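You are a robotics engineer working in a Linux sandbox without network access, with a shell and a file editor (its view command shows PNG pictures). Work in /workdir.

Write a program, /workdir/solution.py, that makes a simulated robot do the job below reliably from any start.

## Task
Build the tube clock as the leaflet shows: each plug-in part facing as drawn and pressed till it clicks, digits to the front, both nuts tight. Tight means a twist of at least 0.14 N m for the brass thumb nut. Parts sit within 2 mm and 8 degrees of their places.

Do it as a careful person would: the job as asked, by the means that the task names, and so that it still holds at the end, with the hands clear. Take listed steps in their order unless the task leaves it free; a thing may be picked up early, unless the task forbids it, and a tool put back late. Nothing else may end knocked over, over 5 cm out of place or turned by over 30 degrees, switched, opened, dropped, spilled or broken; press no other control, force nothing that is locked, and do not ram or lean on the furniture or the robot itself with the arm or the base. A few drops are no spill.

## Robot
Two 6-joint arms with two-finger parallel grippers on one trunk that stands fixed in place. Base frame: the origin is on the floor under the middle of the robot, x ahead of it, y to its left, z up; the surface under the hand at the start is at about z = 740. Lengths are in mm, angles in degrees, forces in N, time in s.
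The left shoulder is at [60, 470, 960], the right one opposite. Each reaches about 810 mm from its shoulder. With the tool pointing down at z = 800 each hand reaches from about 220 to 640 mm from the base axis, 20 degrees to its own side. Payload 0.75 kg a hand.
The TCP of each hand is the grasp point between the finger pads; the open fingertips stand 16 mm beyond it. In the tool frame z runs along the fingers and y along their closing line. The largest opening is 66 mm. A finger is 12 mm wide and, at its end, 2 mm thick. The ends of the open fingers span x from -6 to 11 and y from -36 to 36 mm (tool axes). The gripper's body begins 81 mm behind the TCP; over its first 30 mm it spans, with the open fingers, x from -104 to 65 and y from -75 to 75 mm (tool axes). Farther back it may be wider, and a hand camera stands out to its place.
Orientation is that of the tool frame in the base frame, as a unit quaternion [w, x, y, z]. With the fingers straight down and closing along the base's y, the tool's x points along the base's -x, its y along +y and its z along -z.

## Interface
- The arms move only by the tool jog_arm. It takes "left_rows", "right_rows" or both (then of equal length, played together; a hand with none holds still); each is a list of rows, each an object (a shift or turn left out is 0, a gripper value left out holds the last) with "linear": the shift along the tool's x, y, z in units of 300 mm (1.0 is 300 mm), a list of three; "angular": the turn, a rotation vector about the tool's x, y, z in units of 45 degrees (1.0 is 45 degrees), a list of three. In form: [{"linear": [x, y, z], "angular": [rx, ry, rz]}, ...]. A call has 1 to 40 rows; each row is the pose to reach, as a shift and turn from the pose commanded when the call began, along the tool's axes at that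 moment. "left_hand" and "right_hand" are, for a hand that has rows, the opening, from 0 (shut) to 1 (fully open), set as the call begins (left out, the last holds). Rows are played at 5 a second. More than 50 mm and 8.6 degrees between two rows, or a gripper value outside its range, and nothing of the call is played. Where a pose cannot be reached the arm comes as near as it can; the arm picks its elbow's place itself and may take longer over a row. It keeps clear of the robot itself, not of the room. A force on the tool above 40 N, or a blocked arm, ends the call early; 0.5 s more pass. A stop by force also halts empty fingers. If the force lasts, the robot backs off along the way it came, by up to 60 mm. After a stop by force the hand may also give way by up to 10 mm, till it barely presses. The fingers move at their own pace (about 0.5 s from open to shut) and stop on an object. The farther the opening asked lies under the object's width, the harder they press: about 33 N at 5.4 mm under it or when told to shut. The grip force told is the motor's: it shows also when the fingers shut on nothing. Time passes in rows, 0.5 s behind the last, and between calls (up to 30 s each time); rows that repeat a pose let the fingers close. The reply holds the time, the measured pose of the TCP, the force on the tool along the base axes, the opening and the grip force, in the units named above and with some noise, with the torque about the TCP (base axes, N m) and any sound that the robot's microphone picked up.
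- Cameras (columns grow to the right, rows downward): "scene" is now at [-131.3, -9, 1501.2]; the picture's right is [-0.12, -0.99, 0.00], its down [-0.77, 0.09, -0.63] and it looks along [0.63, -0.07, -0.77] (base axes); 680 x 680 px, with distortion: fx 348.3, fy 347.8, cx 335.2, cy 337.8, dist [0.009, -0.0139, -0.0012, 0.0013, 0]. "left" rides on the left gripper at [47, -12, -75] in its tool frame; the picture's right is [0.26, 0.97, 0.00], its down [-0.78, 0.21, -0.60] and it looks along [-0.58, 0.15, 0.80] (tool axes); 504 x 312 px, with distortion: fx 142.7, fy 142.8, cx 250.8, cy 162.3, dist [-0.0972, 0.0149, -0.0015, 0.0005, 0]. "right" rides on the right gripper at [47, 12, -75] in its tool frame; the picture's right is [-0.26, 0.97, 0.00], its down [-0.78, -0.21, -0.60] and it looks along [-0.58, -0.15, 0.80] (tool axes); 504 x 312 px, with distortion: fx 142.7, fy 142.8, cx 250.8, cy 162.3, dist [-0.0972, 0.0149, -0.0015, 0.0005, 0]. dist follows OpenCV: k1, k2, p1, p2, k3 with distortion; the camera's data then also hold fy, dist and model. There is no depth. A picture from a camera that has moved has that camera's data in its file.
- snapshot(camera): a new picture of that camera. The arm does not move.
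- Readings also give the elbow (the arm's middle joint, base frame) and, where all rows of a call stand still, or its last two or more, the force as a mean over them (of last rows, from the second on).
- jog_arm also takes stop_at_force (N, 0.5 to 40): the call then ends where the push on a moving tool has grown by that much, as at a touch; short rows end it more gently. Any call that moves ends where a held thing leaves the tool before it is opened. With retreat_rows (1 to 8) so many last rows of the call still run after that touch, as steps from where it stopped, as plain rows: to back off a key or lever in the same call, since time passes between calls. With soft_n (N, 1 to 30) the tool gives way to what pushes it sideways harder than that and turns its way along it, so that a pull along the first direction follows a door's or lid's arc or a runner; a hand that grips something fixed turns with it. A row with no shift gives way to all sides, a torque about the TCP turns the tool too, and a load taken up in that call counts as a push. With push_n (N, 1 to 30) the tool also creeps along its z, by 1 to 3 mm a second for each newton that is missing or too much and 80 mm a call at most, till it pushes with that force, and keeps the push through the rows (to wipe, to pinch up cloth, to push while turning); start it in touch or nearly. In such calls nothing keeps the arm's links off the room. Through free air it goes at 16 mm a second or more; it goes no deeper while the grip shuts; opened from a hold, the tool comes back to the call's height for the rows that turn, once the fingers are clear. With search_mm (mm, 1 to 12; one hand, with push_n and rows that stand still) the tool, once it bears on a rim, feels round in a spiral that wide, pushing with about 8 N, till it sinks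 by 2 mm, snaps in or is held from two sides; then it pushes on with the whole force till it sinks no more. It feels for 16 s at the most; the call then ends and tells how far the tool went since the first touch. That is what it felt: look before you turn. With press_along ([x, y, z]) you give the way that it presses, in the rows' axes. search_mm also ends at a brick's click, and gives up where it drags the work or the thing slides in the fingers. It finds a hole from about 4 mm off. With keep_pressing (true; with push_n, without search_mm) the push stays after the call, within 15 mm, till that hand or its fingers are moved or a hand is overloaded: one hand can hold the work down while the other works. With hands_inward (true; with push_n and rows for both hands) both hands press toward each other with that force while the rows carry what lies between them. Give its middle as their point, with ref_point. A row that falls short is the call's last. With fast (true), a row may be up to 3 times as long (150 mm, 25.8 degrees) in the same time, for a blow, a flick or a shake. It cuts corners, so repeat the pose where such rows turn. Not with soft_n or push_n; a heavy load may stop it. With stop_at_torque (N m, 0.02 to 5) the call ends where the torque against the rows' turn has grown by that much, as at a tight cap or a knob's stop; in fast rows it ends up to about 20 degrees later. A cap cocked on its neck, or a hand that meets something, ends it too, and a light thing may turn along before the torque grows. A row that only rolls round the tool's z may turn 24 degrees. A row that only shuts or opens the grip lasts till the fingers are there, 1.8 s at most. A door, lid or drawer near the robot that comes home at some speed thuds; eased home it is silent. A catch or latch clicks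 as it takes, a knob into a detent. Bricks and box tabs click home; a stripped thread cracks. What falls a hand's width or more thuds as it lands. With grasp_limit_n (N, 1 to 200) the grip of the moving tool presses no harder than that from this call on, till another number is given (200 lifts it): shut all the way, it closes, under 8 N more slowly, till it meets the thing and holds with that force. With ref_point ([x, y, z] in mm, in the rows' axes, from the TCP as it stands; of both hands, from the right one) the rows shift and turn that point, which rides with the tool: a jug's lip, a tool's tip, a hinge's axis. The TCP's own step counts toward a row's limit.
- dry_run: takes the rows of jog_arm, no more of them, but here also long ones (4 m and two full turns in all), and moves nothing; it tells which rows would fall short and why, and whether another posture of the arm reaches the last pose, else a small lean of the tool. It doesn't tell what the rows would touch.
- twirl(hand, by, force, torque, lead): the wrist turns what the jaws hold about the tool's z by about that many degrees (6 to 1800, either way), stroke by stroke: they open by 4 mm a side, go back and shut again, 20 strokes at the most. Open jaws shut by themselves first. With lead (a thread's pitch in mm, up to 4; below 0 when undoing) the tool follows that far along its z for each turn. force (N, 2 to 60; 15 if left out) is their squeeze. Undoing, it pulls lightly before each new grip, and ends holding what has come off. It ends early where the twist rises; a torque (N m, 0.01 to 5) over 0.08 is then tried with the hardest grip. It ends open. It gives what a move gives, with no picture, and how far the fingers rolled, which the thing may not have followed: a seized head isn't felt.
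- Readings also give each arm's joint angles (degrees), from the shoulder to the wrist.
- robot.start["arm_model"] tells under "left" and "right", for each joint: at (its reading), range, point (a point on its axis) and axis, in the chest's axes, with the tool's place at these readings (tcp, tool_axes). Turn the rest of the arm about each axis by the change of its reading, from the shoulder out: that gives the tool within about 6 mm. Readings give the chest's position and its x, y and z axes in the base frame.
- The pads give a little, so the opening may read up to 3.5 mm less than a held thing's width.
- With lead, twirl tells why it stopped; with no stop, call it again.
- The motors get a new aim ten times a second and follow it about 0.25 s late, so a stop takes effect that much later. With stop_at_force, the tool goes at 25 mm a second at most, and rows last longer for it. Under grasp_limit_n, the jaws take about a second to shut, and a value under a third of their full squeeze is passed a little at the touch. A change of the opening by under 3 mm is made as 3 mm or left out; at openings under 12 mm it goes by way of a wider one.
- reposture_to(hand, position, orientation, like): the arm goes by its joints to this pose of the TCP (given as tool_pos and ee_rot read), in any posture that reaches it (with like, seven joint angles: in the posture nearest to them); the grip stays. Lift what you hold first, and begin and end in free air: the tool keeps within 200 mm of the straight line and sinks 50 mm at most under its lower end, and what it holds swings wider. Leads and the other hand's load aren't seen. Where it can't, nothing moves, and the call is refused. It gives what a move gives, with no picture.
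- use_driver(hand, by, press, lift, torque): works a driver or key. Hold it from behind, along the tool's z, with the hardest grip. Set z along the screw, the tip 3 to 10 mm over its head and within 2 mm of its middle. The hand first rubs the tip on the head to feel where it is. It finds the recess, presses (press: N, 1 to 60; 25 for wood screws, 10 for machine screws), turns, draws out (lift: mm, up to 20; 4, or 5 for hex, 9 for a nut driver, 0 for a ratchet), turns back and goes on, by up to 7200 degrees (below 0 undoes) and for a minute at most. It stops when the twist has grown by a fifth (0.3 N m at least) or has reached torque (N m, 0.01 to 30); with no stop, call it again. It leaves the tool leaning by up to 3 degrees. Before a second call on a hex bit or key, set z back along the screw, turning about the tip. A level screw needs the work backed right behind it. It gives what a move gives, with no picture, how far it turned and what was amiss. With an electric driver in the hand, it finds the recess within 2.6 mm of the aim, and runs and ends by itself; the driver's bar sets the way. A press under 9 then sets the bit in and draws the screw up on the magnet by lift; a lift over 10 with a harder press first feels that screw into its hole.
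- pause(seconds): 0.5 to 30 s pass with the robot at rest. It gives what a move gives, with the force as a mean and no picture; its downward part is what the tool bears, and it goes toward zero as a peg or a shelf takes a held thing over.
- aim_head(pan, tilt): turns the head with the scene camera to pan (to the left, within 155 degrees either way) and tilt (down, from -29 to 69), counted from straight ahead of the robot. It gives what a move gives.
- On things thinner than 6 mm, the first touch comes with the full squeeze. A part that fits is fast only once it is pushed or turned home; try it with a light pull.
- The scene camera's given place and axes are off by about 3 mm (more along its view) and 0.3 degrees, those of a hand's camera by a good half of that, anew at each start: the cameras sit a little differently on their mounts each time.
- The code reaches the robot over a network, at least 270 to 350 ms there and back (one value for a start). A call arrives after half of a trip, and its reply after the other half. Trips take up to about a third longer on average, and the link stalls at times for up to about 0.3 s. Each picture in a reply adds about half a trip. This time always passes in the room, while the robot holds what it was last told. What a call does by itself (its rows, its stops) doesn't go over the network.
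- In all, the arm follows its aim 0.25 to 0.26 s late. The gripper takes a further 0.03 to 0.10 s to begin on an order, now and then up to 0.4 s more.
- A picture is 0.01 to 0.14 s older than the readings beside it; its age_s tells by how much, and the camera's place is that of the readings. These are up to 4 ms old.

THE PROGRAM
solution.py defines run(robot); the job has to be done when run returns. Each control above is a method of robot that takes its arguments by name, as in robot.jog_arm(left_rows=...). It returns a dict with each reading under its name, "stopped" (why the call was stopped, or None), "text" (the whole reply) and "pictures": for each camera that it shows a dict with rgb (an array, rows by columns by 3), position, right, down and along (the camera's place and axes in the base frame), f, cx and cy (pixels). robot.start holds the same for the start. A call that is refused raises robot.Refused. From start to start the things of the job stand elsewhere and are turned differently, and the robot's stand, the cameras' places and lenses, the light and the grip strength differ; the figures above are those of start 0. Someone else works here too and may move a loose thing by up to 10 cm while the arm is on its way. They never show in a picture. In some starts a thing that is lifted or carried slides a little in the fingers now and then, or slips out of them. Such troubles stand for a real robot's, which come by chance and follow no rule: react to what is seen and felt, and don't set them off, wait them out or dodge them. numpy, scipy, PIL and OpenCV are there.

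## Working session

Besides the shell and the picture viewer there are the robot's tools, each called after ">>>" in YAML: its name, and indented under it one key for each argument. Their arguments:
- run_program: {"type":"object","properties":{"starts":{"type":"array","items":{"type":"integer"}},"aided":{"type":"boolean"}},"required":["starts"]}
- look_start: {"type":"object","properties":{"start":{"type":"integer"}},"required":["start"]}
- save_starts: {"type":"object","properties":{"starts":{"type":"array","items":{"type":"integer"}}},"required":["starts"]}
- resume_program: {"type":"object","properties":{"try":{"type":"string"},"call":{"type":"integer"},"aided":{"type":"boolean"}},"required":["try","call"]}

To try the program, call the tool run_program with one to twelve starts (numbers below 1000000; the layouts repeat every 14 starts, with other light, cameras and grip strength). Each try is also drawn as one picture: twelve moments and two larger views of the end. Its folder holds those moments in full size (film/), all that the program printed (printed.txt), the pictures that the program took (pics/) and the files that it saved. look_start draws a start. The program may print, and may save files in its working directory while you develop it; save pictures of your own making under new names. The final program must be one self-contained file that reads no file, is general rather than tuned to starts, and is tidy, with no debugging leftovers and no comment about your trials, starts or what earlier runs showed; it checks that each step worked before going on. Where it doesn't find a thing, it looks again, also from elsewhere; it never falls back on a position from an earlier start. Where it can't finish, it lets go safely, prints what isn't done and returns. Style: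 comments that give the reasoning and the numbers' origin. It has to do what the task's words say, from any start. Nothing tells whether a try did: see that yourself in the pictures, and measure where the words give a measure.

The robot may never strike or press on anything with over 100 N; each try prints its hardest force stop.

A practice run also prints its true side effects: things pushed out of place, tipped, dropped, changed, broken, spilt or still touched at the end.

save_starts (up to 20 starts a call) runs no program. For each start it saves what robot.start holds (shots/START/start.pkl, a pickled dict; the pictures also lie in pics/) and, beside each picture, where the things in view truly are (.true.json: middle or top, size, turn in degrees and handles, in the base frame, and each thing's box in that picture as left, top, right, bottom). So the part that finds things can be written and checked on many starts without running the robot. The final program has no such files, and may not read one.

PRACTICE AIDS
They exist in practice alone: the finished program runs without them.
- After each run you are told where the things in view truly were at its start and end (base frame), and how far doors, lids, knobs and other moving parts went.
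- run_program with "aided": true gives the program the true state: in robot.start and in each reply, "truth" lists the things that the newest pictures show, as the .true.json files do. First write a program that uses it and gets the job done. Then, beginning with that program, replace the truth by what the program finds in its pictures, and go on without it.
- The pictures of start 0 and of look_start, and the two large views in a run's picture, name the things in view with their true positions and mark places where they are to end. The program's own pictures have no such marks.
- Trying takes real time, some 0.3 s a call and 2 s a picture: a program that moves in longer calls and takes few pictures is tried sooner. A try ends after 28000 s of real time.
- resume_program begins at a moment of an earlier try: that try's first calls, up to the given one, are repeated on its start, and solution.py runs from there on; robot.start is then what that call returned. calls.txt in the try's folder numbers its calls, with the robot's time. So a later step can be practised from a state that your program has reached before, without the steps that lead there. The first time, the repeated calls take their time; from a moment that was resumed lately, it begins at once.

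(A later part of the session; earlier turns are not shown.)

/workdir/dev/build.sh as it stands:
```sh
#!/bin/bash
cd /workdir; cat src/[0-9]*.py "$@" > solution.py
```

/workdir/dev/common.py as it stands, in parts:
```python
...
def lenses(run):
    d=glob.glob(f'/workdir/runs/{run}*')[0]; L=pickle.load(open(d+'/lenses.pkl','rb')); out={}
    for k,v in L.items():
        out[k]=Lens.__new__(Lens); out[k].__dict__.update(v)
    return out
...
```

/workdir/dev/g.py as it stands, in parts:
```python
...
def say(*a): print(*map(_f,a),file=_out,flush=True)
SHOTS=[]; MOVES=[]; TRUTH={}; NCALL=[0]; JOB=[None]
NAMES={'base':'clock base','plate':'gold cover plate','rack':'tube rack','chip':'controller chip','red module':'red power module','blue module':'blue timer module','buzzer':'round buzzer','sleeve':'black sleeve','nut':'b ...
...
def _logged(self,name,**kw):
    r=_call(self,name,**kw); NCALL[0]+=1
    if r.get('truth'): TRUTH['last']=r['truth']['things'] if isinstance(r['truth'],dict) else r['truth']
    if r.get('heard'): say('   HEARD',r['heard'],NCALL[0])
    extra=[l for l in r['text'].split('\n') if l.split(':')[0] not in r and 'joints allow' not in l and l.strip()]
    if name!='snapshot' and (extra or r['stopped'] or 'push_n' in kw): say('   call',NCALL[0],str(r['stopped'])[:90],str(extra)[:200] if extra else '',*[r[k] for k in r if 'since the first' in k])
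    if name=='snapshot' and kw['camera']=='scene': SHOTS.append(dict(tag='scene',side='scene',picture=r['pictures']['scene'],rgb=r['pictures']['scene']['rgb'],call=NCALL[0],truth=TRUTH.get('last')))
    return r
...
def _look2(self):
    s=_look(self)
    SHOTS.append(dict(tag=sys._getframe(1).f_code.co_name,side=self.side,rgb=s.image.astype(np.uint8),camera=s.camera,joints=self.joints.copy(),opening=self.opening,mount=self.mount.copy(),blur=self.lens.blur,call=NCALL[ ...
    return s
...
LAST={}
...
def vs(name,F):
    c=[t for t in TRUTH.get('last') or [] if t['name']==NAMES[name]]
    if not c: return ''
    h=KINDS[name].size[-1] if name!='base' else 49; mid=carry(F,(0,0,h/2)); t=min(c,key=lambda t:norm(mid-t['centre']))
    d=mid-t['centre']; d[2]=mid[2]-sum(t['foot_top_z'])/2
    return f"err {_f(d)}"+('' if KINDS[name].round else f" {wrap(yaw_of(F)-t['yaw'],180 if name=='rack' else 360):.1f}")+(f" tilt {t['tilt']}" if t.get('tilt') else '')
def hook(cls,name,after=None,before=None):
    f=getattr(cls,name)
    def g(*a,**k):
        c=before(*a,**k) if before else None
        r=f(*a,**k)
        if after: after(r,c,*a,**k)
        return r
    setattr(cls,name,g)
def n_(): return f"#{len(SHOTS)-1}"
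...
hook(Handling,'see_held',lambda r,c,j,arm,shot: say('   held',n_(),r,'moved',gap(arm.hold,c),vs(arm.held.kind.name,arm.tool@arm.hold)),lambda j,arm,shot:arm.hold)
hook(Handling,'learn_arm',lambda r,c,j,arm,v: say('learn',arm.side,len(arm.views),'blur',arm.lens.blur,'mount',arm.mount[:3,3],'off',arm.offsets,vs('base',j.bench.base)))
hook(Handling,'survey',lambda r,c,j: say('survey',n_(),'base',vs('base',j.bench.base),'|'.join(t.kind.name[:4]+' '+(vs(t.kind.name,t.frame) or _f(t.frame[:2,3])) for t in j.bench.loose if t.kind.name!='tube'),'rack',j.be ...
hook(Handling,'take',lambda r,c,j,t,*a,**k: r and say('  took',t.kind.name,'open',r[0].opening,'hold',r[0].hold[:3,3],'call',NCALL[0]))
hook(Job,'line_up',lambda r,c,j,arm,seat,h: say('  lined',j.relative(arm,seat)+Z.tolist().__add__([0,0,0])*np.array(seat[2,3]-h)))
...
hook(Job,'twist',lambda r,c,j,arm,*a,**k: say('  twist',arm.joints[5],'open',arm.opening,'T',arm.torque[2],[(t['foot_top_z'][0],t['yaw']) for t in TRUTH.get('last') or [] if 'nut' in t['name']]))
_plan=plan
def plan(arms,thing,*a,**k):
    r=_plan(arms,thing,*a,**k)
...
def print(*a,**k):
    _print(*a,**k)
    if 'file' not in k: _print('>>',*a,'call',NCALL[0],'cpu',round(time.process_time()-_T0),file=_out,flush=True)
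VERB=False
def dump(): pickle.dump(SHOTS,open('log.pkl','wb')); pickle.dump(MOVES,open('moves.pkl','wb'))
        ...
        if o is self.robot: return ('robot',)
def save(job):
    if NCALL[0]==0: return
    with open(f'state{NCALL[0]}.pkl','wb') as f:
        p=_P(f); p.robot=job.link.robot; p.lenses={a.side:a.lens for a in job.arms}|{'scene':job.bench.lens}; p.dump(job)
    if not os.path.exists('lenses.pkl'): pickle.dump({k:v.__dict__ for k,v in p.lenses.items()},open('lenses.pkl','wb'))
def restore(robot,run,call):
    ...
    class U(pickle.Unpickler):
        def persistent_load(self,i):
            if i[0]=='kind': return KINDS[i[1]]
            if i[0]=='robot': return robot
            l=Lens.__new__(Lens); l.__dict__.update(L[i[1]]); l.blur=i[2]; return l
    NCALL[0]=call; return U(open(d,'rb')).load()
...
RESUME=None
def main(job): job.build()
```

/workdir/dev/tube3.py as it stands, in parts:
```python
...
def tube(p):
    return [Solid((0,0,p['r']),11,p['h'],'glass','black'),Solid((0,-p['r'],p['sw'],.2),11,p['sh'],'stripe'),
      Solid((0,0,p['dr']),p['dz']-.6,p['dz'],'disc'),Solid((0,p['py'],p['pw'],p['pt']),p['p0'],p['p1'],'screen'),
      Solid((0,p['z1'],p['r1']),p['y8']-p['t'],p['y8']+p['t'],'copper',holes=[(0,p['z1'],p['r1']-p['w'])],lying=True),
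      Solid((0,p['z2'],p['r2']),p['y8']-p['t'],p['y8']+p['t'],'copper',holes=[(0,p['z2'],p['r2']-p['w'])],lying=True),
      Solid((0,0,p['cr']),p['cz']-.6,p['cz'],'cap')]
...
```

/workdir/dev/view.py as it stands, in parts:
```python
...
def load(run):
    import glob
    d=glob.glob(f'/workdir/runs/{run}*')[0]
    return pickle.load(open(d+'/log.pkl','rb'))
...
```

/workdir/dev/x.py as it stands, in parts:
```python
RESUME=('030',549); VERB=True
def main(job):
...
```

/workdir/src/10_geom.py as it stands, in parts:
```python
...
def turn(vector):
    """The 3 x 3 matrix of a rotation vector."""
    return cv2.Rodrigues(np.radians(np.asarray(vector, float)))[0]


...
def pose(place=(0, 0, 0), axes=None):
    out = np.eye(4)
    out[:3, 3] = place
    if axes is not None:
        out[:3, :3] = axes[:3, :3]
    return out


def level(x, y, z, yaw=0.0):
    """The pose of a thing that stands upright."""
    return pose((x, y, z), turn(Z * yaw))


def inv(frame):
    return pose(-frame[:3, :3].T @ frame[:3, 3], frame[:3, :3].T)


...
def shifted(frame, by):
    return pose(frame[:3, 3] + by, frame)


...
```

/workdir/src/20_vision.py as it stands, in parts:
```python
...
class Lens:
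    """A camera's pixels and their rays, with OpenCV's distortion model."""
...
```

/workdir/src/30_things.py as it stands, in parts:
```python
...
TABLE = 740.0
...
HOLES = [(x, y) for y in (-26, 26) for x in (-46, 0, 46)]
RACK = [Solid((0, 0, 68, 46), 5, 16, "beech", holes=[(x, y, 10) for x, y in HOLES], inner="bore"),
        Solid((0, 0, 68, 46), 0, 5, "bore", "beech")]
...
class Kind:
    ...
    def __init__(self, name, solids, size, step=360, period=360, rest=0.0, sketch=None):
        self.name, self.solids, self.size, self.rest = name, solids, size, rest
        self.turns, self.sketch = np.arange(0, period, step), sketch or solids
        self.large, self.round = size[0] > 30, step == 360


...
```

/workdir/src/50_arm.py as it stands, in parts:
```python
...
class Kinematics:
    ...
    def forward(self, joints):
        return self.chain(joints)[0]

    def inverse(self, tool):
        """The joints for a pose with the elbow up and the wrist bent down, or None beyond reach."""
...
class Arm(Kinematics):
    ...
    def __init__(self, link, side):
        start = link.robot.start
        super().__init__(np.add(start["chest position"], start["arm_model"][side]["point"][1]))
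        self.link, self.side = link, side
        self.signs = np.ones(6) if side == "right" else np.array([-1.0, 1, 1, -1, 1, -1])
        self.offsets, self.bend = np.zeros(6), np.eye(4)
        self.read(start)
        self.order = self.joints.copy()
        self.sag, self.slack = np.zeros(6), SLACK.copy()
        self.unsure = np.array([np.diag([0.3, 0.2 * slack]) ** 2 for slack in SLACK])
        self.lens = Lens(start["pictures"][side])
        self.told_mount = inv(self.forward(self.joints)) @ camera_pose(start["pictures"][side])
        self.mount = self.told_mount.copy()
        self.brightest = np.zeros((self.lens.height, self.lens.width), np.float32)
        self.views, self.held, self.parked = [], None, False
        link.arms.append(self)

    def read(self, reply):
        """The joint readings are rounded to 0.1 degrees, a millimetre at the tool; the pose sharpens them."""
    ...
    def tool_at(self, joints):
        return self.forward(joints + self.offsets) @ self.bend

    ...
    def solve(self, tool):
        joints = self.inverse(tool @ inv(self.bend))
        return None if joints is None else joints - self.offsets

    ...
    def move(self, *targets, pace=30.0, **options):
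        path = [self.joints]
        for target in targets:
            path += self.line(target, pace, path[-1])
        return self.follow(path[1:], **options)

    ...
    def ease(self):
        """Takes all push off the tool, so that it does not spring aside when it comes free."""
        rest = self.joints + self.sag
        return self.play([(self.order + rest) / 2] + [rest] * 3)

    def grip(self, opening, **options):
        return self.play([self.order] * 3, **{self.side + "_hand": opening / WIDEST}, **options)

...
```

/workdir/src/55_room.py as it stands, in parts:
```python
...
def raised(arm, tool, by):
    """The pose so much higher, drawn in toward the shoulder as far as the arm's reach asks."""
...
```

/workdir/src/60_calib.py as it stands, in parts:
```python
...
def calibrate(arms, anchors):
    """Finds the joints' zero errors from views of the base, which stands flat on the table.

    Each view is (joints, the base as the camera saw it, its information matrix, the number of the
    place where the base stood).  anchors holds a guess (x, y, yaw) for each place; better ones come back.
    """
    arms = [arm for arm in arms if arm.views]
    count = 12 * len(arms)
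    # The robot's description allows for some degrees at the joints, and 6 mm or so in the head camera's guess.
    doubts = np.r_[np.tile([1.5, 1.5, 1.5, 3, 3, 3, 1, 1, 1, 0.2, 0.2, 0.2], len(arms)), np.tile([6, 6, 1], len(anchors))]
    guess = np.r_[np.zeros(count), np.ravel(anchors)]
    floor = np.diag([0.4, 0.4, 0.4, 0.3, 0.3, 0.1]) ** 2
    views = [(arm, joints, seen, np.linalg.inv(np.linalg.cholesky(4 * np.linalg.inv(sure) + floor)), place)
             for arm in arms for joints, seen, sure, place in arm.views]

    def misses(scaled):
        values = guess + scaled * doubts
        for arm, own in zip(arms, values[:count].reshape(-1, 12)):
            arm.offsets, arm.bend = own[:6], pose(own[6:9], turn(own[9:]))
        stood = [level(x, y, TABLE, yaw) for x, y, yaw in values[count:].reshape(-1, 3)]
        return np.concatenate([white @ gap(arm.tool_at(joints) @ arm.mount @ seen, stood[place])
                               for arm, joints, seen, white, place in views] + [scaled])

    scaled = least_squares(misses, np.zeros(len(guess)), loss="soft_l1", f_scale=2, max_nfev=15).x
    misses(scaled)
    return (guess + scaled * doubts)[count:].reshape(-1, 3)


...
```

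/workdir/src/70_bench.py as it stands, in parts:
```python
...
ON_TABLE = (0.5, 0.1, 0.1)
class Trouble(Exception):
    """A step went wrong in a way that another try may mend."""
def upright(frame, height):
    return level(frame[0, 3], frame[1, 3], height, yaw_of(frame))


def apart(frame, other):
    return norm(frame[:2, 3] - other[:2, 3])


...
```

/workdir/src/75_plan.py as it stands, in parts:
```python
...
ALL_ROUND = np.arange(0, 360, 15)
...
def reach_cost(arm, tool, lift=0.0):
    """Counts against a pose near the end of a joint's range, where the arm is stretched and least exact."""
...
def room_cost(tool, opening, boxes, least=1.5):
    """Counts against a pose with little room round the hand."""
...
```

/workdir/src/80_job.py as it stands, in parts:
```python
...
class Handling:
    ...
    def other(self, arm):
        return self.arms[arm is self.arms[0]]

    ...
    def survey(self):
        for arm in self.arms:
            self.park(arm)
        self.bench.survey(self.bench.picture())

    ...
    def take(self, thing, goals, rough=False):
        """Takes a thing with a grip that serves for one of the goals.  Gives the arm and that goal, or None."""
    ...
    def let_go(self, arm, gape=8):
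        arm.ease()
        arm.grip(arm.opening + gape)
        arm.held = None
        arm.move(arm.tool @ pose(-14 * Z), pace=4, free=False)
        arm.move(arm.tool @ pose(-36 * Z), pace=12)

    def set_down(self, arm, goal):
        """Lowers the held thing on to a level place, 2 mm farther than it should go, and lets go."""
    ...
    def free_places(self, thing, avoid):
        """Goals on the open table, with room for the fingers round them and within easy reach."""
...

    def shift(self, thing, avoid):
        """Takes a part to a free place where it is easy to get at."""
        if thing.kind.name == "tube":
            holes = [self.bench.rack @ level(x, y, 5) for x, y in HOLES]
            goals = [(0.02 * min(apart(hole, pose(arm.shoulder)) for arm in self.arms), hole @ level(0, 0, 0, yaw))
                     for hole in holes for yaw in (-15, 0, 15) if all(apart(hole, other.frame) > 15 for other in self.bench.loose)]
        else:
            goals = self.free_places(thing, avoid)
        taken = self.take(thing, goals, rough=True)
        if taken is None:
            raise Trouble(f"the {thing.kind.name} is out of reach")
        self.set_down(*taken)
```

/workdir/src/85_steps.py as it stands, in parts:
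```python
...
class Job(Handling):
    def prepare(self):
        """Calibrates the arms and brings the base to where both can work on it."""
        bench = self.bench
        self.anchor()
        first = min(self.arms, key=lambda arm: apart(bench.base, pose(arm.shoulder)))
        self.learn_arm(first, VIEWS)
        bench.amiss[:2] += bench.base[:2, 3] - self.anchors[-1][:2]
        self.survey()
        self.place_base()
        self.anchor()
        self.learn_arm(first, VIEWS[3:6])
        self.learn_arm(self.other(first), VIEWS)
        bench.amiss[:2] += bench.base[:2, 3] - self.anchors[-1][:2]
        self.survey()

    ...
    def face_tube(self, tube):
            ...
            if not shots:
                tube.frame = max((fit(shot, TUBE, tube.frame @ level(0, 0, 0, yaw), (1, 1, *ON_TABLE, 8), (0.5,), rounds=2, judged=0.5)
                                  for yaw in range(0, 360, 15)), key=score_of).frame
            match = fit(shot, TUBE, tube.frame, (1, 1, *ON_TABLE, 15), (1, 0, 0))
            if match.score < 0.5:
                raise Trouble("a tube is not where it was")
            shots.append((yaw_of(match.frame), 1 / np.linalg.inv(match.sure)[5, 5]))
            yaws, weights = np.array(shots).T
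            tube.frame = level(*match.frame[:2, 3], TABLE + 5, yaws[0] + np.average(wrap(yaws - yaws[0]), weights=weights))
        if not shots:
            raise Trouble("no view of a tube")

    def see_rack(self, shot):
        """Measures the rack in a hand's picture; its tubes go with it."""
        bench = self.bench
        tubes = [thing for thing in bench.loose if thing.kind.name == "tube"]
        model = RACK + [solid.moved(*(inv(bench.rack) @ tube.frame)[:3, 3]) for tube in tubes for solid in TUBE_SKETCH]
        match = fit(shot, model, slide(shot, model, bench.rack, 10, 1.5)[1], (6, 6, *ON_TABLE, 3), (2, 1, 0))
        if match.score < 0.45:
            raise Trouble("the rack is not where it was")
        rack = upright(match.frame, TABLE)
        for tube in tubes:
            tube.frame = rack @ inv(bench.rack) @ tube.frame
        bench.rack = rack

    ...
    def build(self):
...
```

```bash
cd /workdir; python - <<'E'
def sub(p,a,b):
    s=open(p).read(); assert s.count(a)==1,(p,a,s.count(a)); open(p,'w').write(s.replace(a,b))
sub('src/30_things.py','(x, y, 10) for x, y in HOLES','(x, y, 9.5) for x, y in HOLES')
sub('src/50_arm.py','self.offsets, self.bend = np.zeros(6), np.eye(4)','self.offsets, self.stand, self.bend = np.zeros(6), np.zeros(3), np.eye(4)')
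sub('src/50_arm.py','return self.forward(joints + self.offsets) @ self.bend','return shifted(self.forward(joints + self.offsets), self.stand) @ self.bend')
sub('src/50_arm.py','joints = self.inverse(tool @ inv(self.bend))','joints = self.inverse(shifted(tool, -self.stand) @ inv(self.bend))')
sub('src/60_calib.py','count = 12 * len(arms)','count = 14 * len(arms)')
sub('src/60_calib.py','np.tile([1.5, 1.5, 1.5, 3, 3, 3, 1, 1, 1, 0.2, 0.2, 0.2], len(arms)), np.tile([6, 6, 1], len(anchors))]','np.tile([1.5, 1.5, 1.5, 3, 3, 3, 1, 1, 1, 0.2, 0.2, 0.2, 4, 4], len(arms)), np.tile([6, 6, 1], len(anchors))]')
sub('src/60_calib.py','''reshape(-1, 12)):
            arm.offsets, arm.bend = own[:6], pose(own[6:9], turn(own[9:]))''','''reshape(-1, 14)):
            arm.offsets, arm.bend, arm.stand = own[:6], pose(own[6:9], turn(own[9:12])), np.r_[own[12:], 0]''')
sub('src/85_steps.py','''(6, 6, *ON_TABLE, 3), (2, 1, 0))
        if match.score < 0.45:
            raise Trouble("the rack is not where it was")
        rack = upright(match.frame, TABLE)
''','''(6, 6, 2, 0.4, 0.4, 3), (2, 1, 0))
        if match.score < 0.5:
            raise Trouble("the rack is not where it was")
        rack = upright(match.frame, match.frame[2, 3])
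''')
sub('src/85_steps.py','level(*match.frame[:2, 3], TABLE + 5, yaws[0]','level(*match.frame[:2, 3], tube.frame[2, 3], yaws[0]')
sub('src/85_steps.py','''        bench.amiss[:2] += bench.base[:2, 3] - self.anchors[-1][:2]
        self.survey()

    def place_base''','''        bench.amiss[:2] += bench.base[:2, 3] - self.anchors[-1][:2]
        self.survey()

    def place_base''')
open('src/90_run.py','w').write('''

def recover(job):
    """Gets the hands empty and clear, and takes stock anew."""
    for arm in job.arms:
        thing = arm.held
        if thing in job.bench.mounted:
            job.let_go(arm, 14)
        elif thing is not None:
            arm.ease()
            arm.move(raised(arm, arm.tool, 40), pace=6, free=False)
            job.put_away(arm)
        else:
            arm.ease()
            arm.grip(max(arm.opening, 30))
            arm.move(raised(arm, arm.tool, 40), pace=6, free=False)
    job.survey()


def finish(job):
    for attempt in range(8):
        try:
            if attempt:
                recover(job)
            job.build()
            return print("The clock is built.")
        except Trouble as trouble:
            print(f"Trying again: {trouble}.")
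    print("The clock is not finished.")
''')
sub('src/80_job.py','''    def shift(self, thing, avoid):
        """Takes a part to a free place where it is easy to get at."""
        if thing.kind.name == "tube":
            holes = [self.bench.rack @ level(x, y, 5) for x, y in HOLES]
            goals = [(0.02 * min(apart(hole, pose(arm.shoulder)) for arm in self.arms), hole @ level(0, 0, 0, yaw))
                     for hole in holes for yaw in (-15, 0, 15) if all(apart(hole, other.frame) > 15 for other in self.bench.loose)]
        else:
            goals = self.free_places(thing, avoid)
        taken = self.take(thing, goals, rough=True)
''','''    def spare_places(self, thing, avoid):
        if thing.kind.name != "tube":
            return self.free_places(thing, avoid)
        holes = [self.bench.rack @ level(x, y, 5) for x, y in HOLES]
        return [(0.02 * min(apart(hole, pose(arm.shoulder)) for arm in self.arms), hole @ level(0, 0, 0, yaw))
                for hole in holes for yaw in ALL_ROUND if all(apart(hole, other.frame) > 15 for other in self.bench.loose)]

    def put_away(self, arm):
        """Sets the held part down where it can be taken up afresh."""
        boxes = self.bench.boxes(arm.held)
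        goals = [(cost + reach_cost(arm, goal @ inv(arm.hold), 25) + room_cost(goal @ inv(arm.hold), arm.opening + 14, boxes), goal)
                 for cost, goal in self.spare_places(arm.held, self.bench.base)]
        self.set_down(arm, min(goals, key=lambda goal: goal[0])[1])

    def shift(self, thing, avoid):
        """Takes a part to a free place where it is easy to get at."""
        taken = self.take(thing, self.spare_places(thing, avoid), rough=True)
''')
# harness
sub('dev/g.py',"picture=r['pictures']['scene'],rgb=r['pictures']['scene']['rgb'],call","picture={k:v for k,v in r['pictures']['scene'].items() if k!='rgb'},call")
sub('dev/g.py',"rgb=s.image.astype(np.uint8),","")
sub('dev/g.py',"pickle.dump({k:v.__dict__ for k,v in p.lenses.items()},open('lenses.pkl','wb'))","pickle.dump({k:dict(rgb=np.zeros((v.height,v.width),bool),f=v.focus[0],fy=v.focus[1],cx=v.middle[0],cy=v.middle[1],dist=v.dist) for k,v in p.lenses.items()},open('lenses.pkl','wb'))")
sub('dev/g.py',"l=Lens.__new__(Lens); l.__dict__.update(L[i[1]]); l.blur=i[2]; return l","l=Lens(L[i[1]]); l.blur=i[2]; return l")
sub('dev/g.py',"def main(job): job.build()","def main(job): finish(job)")
sub('dev/g.py',"'off',arm.offsets,","'off',arm.offsets,'stand',arm.stand,")
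sub('dev/g.py',"'open',r[0].opening,","'open',r[0].opening,'grip',GRIPF[r[0].side],")
sub('dev/g.py',"    if r.get('heard'): say(","    GRIPF.update({s:r[s+'_grip_force'] for s in ('left','right') if s+'_grip_force' in r})\n    if r.get('heard'): say(")
sub('dev/g.py',"SHOTS=[];","GRIPF={}; SHOTS=[];")
sub('dev/g.py',"def save(job):\n    if NCALL[0]==0: return\n","def save(job):\n    dump()\n")
sub('dev/g.py',"_plan=plan\n","""hook(Job,'see_rack',lambda r,c,j,shot: say('   rack',n_(),LAST['m'].score,LAST['m'].shown,vs('rack',j.bench.rack),'z',j.bench.rack[2,3]-740))
_recover=recover
def recover(job):
    say('== recover call',NCALL[0],'last shot',n_(),'last score',LAST['m'].score); say(*[l.strip()[19:] for l in EXC[-1].split('\\n') if 'File' in l and not l.endswith('in g')][-5:]); save(job); _recover(job)
EXC=['']
def _ti(self,*a): Exception.__init__(self,*a); EXC.append(''.join(traceback.format_stack()[:-1]))
Trouble.__init__=_ti
hook(Job,'prepare',None,lambda j:save(j))
_plan=plan
""")
sub('dev/g.py',"VERB=False","VERB=True")
E
cat dev/view.py; ls runs/031*/pics | head; cat runs/031*/pics/$(ls runs/031*/pics | head -1)
```

```text
import sys; sys.path.insert(0,'/workdir/dev')
import numpy as np, cv2, pickle
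from PIL import Image, ImageDraw
def load(run):
    import glob
    d=glob.glob(f'/workdir/runs/{run}*')[0]
    return pickle.load(open(d+'/log.pkl','rb'))
def sheet(ims,cols,fn,labels=None):
    w=max(i.shape[1] for i in ims); h=max(i.shape[0] for i in ims); rows=-(-len(ims)//cols)
    W=np.zeros((rows*h,cols*w,3),np.uint8)
    for k,i in enumerate(ims):
        i=np.ascontiguousarray(np.clip(i,0,255).astype(np.uint8))
        if i.ndim==2: i=np.dstack([i]*3)
        if labels: cv2.putText(i,str(labels[k]),(3,14),0,.45,(255,0,255),1)
        W[k//cols*h:k//cols*h+i.shape[0],k%cols*w:k%cols*w+i.shape[1]]=i
    Image.fromarray(W).save(fn)
def up(im,k): return cv2.resize(im,None,fx=k,fy=k,interpolation=cv2.INTER_CUBIC)
616_right.json
616_right.png
622_left.json
622_left.png
656_left.json
656_left.png
659_left.json
659_left.png
662_left.json
662_left.png
{"position": [272.9, -206.2, 853.4], "right": [-0.958, 0.2289, 0.173], "down": [0.2384, 0.2993, 0.924], "along": [0.1598, 0.9263, -0.3412], "f": 142.7, "cx": 250.8, "cy": 162.3, "fy": 142.8, "dist": [-0.0972, 0.0149, -0.0015, 0.0005, 0], "model": "radial", "age_s": 0.041}
```

```bash
cd /workdir; python - <<'E'
def sub(p,a,b):
    s=open(p).read(); assert s.count(a)==1,(p,a,s.count(a)); open(p,'w').write(s.replace(a,b))
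sub('dev/view.py',"""    return pickle.load(open(d+'/log.pkl','rb'))""","""    S=pickle.load(open(d+'/log.pkl','rb'))
    if S and 'rgb' not in S[0]:
        import os
        F=sorted([f for f in glob.glob(d+'/pics/*.png') if not os.path.basename(f).startswith('000')],key=lambda f:int(os.path.basename(f).split('_')[0]))
        if len(F)!=len(S): print('pics',len(F),'log',len(S))
        S=[Lazy(s,file=f) for s,f in zip(S,F[len(F)-len(S):] if len(F)-len(S) in (1,3) and 0 else F)]
    return S
class Lazy(dict):
    def __missing__(self,k):
        if k=='rgb': return np.array(Image.open(self['file']).convert('RGB'))
        raise KeyError(k)""")
sub('dev/common.py',"        out[k]=Lens.__new__(Lens); out[k].__dict__.update(v)","        if 'rgb' in v: out[k]=Lens(v)\n        else: out[k]=Lens.__new__(Lens); out[k].__dict__.update(v)")
E
dev/build.sh dev/g.py; python -c "import ast;ast.parse(open('solution.py').read())"
```

```text
(no output)
```

>>> run_program:
  starts: [1,2,3,4,5,6]
  aided: true

```text
start 1: the program ran to its end; ended at 2018 s after 804 calls; force stops 0; side effects: none; picture: runs/032_start1/film.png
truly, at the start (base frame, mm): clock base middle [426.0, -153.0, 764.0], turned 174.0 degrees; gold cover plate middle [624.0, 43.0, 753.0], turned -94.0 degrees; black sleeve middle [566.0, -166.0, 749.0], turned 168.0 degrees; black sleeve middle [315.0, -241.0, 749.0], turned -10.0 degrees; controller chip middle [606.0, -303.0, 744.0], turned 158.0 degrees; red power module middle [535.0, -29.0, 748.0], turned 82.0 degrees; blue timer module middle [738.0, -293.0, 746.0], turned 67.0 degrees; round buzzer middle [463.0, -72.0, 746.0], turned -28.0 degrees; brass thumb nut middle [582.0, -234.0, 746.0], turned 48.0 degrees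; brass thumb nut middle [655.0, -287.0, 746.0], turned 168.0 degrees; digit tube middle [412.0, 138.0, 778.0], turned -70.0 degrees; digit tube middle [422.0, 93.0, 778.0], turned -92.0 degrees; digit tube middle [432.0, 48.0, 778.0], turned -53.0 degrees; digit tube middle [463.0, 149.0, 778.0], turned -83.0 degrees; digit tube middle [473.0, 104.0, 778.0], turned -66.0 degrees; digit tube middle [483.0, 59.0, 778.0], turned -106.0 degrees
truly, at the end (base frame, mm): clock base middle [303.0, -32.0, 764.0], turned -116.0 degrees; gold cover plate middle [304.0, -32.0, 778.0], turned -116.0 degrees; black sleeve middle [349.0, 54.0, 767.0], turned -174.0 degrees; brass thumb nut middle [265.0, -122.0, 787.0], turned -87.0 degrees; brass thumb nut middle [349.0, 53.0, 786.0], turned -156.0 degrees; digit tube middle [422.0, 93.0, 778.0], turned -92.0 degrees; digit tube middle [432.0, 48.0, 778.0], turned -53.0 degrees; digit tube middle [473.0, 104.0, 778.0], turned -66.0 degrees; digit tube middle [483.0, 59.0, 778.0], turned -106.0 degrees; tube rack middle [448.0, 98.0, 748.0], turned -78.0 degrees; cover rest middle [624.0, 43.0, 746.0], turned -96.0 degrees; green solder spool middle [542.0, 390.0, 754.0], turned -75.0 degrees; key switch middle [483.0, -451.0, 748.0], turned -81.0 degrees; clock leaflet middle [797.0, 7.0, 873.0], turned -85.0 degrees; key switch middle [545.0, -451.0, 748.0], turned -100.0 degrees; key switch middle [483.0, -503.0, 748.0], turned -97.0 degrees
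truly, parts that move: brown shipping carton right bottom flap turns from 90 (shut) to 0 (open) degrees: -0 at the start, -0 to -0 on the way, -0 at the end; brown shipping carton back bottom flap turns from 90 (shut) to 0 (open) degrees: 0 at the start, 0 to 0 on the way, 0 at the end
Trying again: the chip is not where it was.
chip: in place
Trying again: the red module is no longer in the hand.
red module: in place
blue module: in place
buzzer: in place
sleeve: in place
sleeve: in place
plate: in place
nut: in place
Trying again: the base is not where it was.
nut: in place
Trying again: the nut slips in the fingers.
Trying again: the nut slips in the fingers.
Trying again: the nut slips in the fingers.
Trying again: the nut slips in the fingers.
Trying again: the nut slips in the fingers.
The clock is not finished.

start 2: the program ran to its end; ended at 989 s after 414 calls; force stops 0; side effects: none; picture: runs/032_start2/film.png
truly, at the start (base frame, mm): clock base middle [379.0, 91.0, 764.0], turned 174.0 degrees; gold cover plate middle [632.0, 31.0, 753.0], turned -77.0 degrees; black sleeve middle [499.0, -94.0, 749.0], turned 99.0 degrees; controller chip middle [476.0, -176.0, 744.0], turned 81.0 degrees; red power module middle [540.0, -108.0, 748.0], turned 18.0 degrees; blue timer module middle [285.0, -76.0, 746.0], turned -132.0 degrees; brass thumb nut middle [530.0, -187.0, 746.0], turned 118.0 degrees; brass thumb nut middle [618.0, -185.0, 746.0], turned -106.0 degrees; digit tube middle [526.0, 293.0, 778.0], turned -45.0 degrees; digit tube middle [554.0, 256.0, 778.0], turned -67.0 degrees; digit tube middle [581.0, 219.0, 778.0], turned -28.0 degrees; digit tube middle [568.0, 324.0, 778.0], turned -58.0 degrees;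 digit tube middle [595.0, 287.0, 778.0], turned -41.0 degrees; digit tube middle [623.0, 250.0, 778.0], turned -81.0 degrees; tube rack middle [574.0, 271.0, 748.0], turned -53.0 degrees; cover rest middle [632.0, 31.0, 746.0], turned -79.0 degrees
truly, at the end (base frame, mm): clock base middle [299.0, -90.0, 764.0], turned -78.0 degrees; gold cover plate middle [632.0, 31.0, 753.0], turned -77.0 degrees; black sleeve middle [283.0, 5.0, 767.0], turned 129.0 degrees; black sleeve middle [323.0, -184.0, 767.0], turned -118.0 degrees; controller chip middle [305.0, -33.0, 762.0], turned -78.0 degrees; red power module middle [315.0, -85.0, 766.0], turned -79.0 degrees; blue timer module middle [324.0, -126.0, 764.0], turned -78.0 degrees; round buzzer middle [330.0, -155.0, 764.0], turned -26.0 degrees; brass thumb nut middle [530.0, -187.0, 746.0], turned 118.0 degrees; brass thumb nut middle [618.0, -185.0, 746.0], turned -106.0 degrees; digit tube middle [526.0, 293.0, 778.0], turned -45.0 degrees; digit tube middle [554.0, 256.0, 778.0], turned -67.0 degrees; digit tube middle [581.0, 219.0, 778.0], turned -28.0 degrees; digit tube middle [568.0, 324.0, 778.0], turned -58.0 degrees; digit tube middle [595.0, 287.0, 778.0], turned -41.0 degrees; digit tube middle [623.0, 250.0, 778.0], turned -81.0 degrees
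Trying again: the chip is not where it was.
chip: in place
red module: in place
blue module: in place
buzzer: in place
sleeve: in place
sleeve: in place
Trying again: the plate is out of reach.
Trying again: the plate is out of reach.
Trying again: the plate is out of reach.
Trying again: the plate is out of reach.
Trying again: the plate is out of reach.
Trying again: the plate is out of reach.
Trying again: the plate is out of reach.
The clock is not finished.

start 3: the program ran to its end; ended at 697 s after 268 calls; force stops 0; side effects: none; picture: runs/032_start3/film.png
truly, at the start (base frame, mm): clock base middle [342.0, 34.0, 764.0], turned -97.0 degrees; gold cover plate middle [581.0, -183.0, 753.0], turned -87.0 degrees; black sleeve middle [531.0, -321.0, 749.0], turned -61.0 degrees; black sleeve middle [402.0, -107.0, 749.0], turned -158.0 degrees; controller chip middle [601.0, -464.0, 744.0], turned -64.0 degrees; red power module middle [513.0, -164.0, 748.0], turned 82.0 degrees; blue timer module middle [401.0, -186.0, 746.0], turned -144.0 degrees; brass thumb nut middle [591.0, -337.0, 746.0], turned -116.0 degrees; brass thumb nut middle [668.0, -280.0, 746.0], turned -100.0 degrees; digit tube middle [472.0, 145.0, 778.0], turned -83.0 degrees; digit tube middle [471.0, 99.0, 778.0], turned -105.0 degrees; digit tube middle [470.0, 53.0, 778.0], turned -66.0 degrees; digit tube middle [524.0, 144.0, 778.0], turned -96.0 degrees; digit tube middle [523.0, 98.0, 778.0], turned -79.0 degrees; digit tube middle [522.0, 52.0, 778.0], turned -119.0 degrees; tube rack middle [497.0, 99.0, 748.0], turned -91.0 degrees
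truly, at the end (base frame, mm): clock base middle [303.0, -24.0, 764.0], turned -95.0 degrees; gold cover plate middle [581.0, -183.0, 753.0], turned -87.0 degrees; black sleeve middle [531.0, -321.0, 749.0], turned -61.0 degrees; black sleeve middle [402.0, -107.0, 749.0], turned -158.0 degrees; controller chip middle [324.0, 29.0, 762.0], turned -94.0 degrees; red power module middle [320.0, -24.0, 766.0], turned -95.0 degrees; blue timer module middle [312.0, -66.0, 769.0], turned -84.0 degrees; brass thumb nut middle [591.0, -337.0, 746.0], turned -116.0 degrees; brass thumb nut middle [668.0, -280.0, 746.0], turned -100.0 degrees; digit tube middle [472.0, 145.0, 778.0], turned -83.0 degrees; digit tube middle [471.0, 99.0, 778.0], turned -105.0 degrees; digit tube middle [470.0, 53.0, 778.0], turned -66.0 degrees; digit tube middle [524.0, 144.0, 778.0], turned -96.0 degrees; digit tube middle [523.0, 98.0, 778.0], turned -79.0 degrees; digit tube middle [522.0, 52.0, 778.0], turned -119.0 degrees; key switch middle [483.0, -501.0, 748.0], turned -81.0 degrees
chip: in place
red module: in place
Trying again: the blue module is no longer in the hand.
Trying again: the blue module is not where it was.
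Trying again: the blue module is out of reach.
Trying again: the blue module is out of reach.
Trying again: the blue module is not where it was.
Trying again: the blue module is not where it was.
Trying again: the blue module is not where it was.
Trying again: the blue module is out of reach.
The clock is not finished.

start 4: the program ran to its end; ended at 1954 s after 831 calls; force stops 0; side effects: none; picture: runs/032_start4/film.png
truly, at the start (base frame, mm): clock base middle [343.0, -11.0, 764.0], turned -47.0 degrees; gold cover plate middle [585.0, -96.0, 753.0], turned -102.0 degrees; black sleeve middle [486.0, 45.0, 749.0], turned 128.0 degrees; black sleeve middle [488.0, -126.0, 749.0], turned 14.0 degrees; controller chip middle [473.0, -290.0, 744.0], turned -166.0 degrees; red power module middle [631.0, -372.0, 748.0], turned 3.0 degrees; blue timer module middle [489.0, -165.0, 746.0], turned 68.0 degrees; round buzzer middle [335.0, -241.0, 746.0], turned -146.0 degrees; brass thumb nut middle [561.0, -244.0, 746.0], turned 4.0 degrees; digit tube middle [362.0, 228.0, 778.0], turned -58.0 degrees; digit tube middle [381.0, 186.0, 778.0], turned -80.0 degrees; digit tube middle [400.0, 144.0, 778.0], turned -41.0 degrees; digit tube middle [410.0, 249.0, 778.0], turned -71.0 degrees; digit tube middle [428.0, 207.0, 778.0], turned -54.0 degrees; digit tube middle [447.0, 165.0, 778.0], turned -94.0 degrees; tube rack middle [405.0, 196.0, 748.0], turned -66.0 degrees
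truly, at the end (base frame, mm): clock base middle [297.0, -3.0, 764.0], turned -102.0 degrees; gold cover plate middle [297.0, -3.0, 778.0], turned -103.0 degrees; black sleeve middle [279.0, -99.0, 767.0], turned 26.0 degrees; brass thumb nut middle [280.0, -99.0, 786.0], turned -7.0 degrees; brass thumb nut middle [321.0, 91.0, 789.0], turned -64.0 degrees; digit tube middle [362.0, 228.0, 778.0], turned -58.0 degrees; digit tube middle [381.0, 186.0, 778.0], turned -80.0 degrees; digit tube middle [400.0, 144.0, 778.0], turned -41.0 degrees; digit tube middle [410.0, 249.0, 778.0], turned -71.0 degrees; digit tube middle [428.0, 207.0, 778.0], turned -54.0 degrees; digit tube middle [447.0, 165.0, 778.0], turned -94.0 degrees; tube rack middle [405.0, 196.0, 748.0], turned -66.0 degrees; cover rest middle [585.0, -96.0, 746.0], turned -104.0 degrees; green solder spool middle [542.0, 390.0, 754.0], turned -75.0 degrees
truly, parts that move: brown shipping carton right bottom flap turns from 90 (shut) to 0 (open) degrees: -0 at the start, -0 to -0 on the way, -0 at the end
chip: in place
red module: in place
blue module: in place
buzzer: in place
sleeve: in place
sleeve: in place
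plate: in place
nut: in place
nut: in place
nut: tight at 0.27 N m
Trying again: the nut slips in the fingers.
Trying again: the nut slips in the fingers.
Trying again: the base is not where it was.
Trying again: the nut slips in the fingers.
Trying again: the nut slips in the fingers.
Trying again: the nut slips in the fingers.
Trying again: the nut slips in the fingers.
Trying again: the nut slips in the fingers.
The clock is not finished.

start 5: the program ran to its end; ended at 877 s after 361 calls; force stops 0; side effects: none; picture: runs/032_start5/film.png
truly, at the start (base frame, mm): clock base middle [381.0, -23.0, 764.0], turned -128.0 degrees; gold cover plate middle [590.0, -56.0, 753.0], turned -125.0 degrees; black sleeve middle [598.0, -292.0, 749.0], turned 41.0 degrees; black sleeve middle [364.0, -167.0, 749.0], turned 25.0 degrees; controller chip middle [604.0, -338.0, 744.0], turned -71.0 degrees; red power module middle [291.0, -180.0, 748.0], turned -41.0 degrees; blue timer module middle [423.0, -166.0, 746.0], turned 158.0 degrees; round buzzer middle [415.0, -336.0, 746.0], turned 66.0 degrees; brass thumb nut middle [512.0, -304.0, 746.0], turned -75.0 degrees; brass thumb nut middle [554.0, -211.0, 746.0], turned -55.0 degrees; digit tube middle [548.0, 200.0, 778.0], turned -71.0 degrees; digit tube middle [557.0, 155.0, 778.0], turned -93.0 degrees; digit tube middle [566.0, 110.0, 778.0], turned -54.0 degrees; digit tube middle [599.0, 210.0, 778.0], turned -84.0 degrees; digit tube middle [608.0, 165.0, 778.0], turned -67.0 degrees; digit tube middle [617.0, 120.0, 778.0], turned -107.0 degrees
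truly, at the end (base frame, mm): clock base middle [293.0, -30.0, 764.0], turned -91.0 degrees; gold cover plate middle [293.0, -30.0, 778.0], turned -91.0 degrees; black sleeve middle [300.0, 67.0, 767.0], turned 82.0 degrees; black sleeve middle [295.0, -127.0, 767.0], turned 41.0 degrees; controller chip middle [312.0, 25.0, 762.0], turned -91.0 degrees; red power module middle [310.0, -28.0, 766.0], turned -91.0 degrees; blue timer module middle [309.0, -70.0, 764.0], turned -92.0 degrees; brass thumb nut middle [512.0, -304.0, 746.0], turned -75.0 degrees; brass thumb nut middle [554.0, -211.0, 746.0], turned -55.0 degrees; digit tube middle [548.0, 200.0, 778.0], turned -71.0 degrees; digit tube middle [557.0, 155.0, 778.0], turned -93.0 degrees; digit tube middle [566.0, 110.0, 778.0], turned -54.0 degrees; digit tube middle [599.0, 210.0, 778.0], turned -84.0 degrees; digit tube middle [608.0, 165.0, 778.0], turned -67.0 degrees; digit tube middle [617.0, 120.0, 778.0], turned -107.0 degrees; key switch middle [483.0, -451.0, 748.0], turned -81.0 degrees
Trying again: the chip is not where it was.
chip: in place
red module: in place
blue module: in place
buzzer: in place
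sleeve: in place
sleeve: in place
Trying again: the base is not where it was.
Trying again: the base is not in sight.
Trying again: the base is not in sight.
Trying again: the base is not in sight.
Trying again: the base is not in sight.
Trying again: the base is not in sight.
Trying again: the base is not in sight.
The clock is not finished.

start 6: the program ran to its end; ended at 766 s after 300 calls; force stops 0; side effects: none; picture: runs/032_start6/film.png
truly, at the start (base frame, mm): clock base middle [513.0, 69.0, 764.0], turned -96.0 degrees; gold cover plate middle [632.0, 96.0, 753.0], turned -96.0 degrees; black sleeve middle [415.0, -185.0, 749.0], turned 15.0 degrees; black sleeve middle [362.0, -196.0, 749.0], turned -161.0 degrees; controller chip middle [353.0, 21.0, 744.0], turned 77.0 degrees; red power module middle [514.0, -91.0, 748.0], turned 116.0 degrees; blue timer module middle [438.0, -74.0, 746.0], turned -103.0 degrees; round buzzer middle [390.0, -40.0, 746.0], turned 162.0 degrees; brass thumb nut middle [571.0, -205.0, 746.0], turned -110.0 degrees; brass thumb nut middle [654.0, -165.0, 746.0], turned -142.0 degrees; digit tube middle [462.0, 353.0, 778.0], turned -99.0 degrees; digit tube middle [448.0, 309.0, 778.0], turned -121.0 degrees; digit tube middle [435.0, 265.0, 778.0], turned -82.0 degrees; digit tube middle [511.0, 338.0, 778.0], turned -112.0 degrees; digit tube middle [498.0, 294.0, 778.0], turned -95.0 degrees; digit tube middle [485.0, 250.0, 778.0], turned -135.0 degrees
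truly, at the end (base frame, mm): clock base middle [312.0, -15.0, 764.0], turned -89.0 degrees; gold cover plate middle [632.0, 96.0, 753.0], turned -96.0 degrees; black sleeve middle [415.0, -185.0, 749.0], turned 15.0 degrees; black sleeve middle [362.0, -196.0, 749.0], turned -161.0 degrees; controller chip middle [328.0, 41.0, 762.0], turned -89.0 degrees; red power module middle [329.0, -12.0, 766.0], turned -89.0 degrees; blue timer module middle [328.0, -52.0, 769.0], turned -110.0 degrees; round buzzer middle [390.0, -40.0, 746.0], turned 162.0 degrees; brass thumb nut middle [571.0, -205.0, 746.0], turned -110.0 degrees; brass thumb nut middle [654.0, -165.0, 746.0], turned -142.0 degrees; digit tube middle [462.0, 353.0, 778.0], turned -99.0 degrees; digit tube middle [448.0, 309.0, 778.0], turned -121.0 degrees; digit tube middle [435.0, 265.0, 778.0], turned -82.0 degrees; digit tube middle [511.0, 338.0, 778.0], turned -112.0 degrees; digit tube middle [498.0, 294.0, 778.0], turned -95.0 degrees; digit tube middle [485.0, 250.0, 778.0], turned -135.0 degrees
chip: in place
Trying again: the red module is no longer in the hand.
Trying again: the red module is no longer in the hand.
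red module: in place
Trying again: the blue module is no longer in the hand.
Trying again: the blue module is no longer in the hand.
Trying again: the blue module is no longer in the hand.
Trying again: the blue module is out of reach.
Trying again: the blue module is out of reach.
Trying again: the blue module is out of reach.
The clock is not finished.
```

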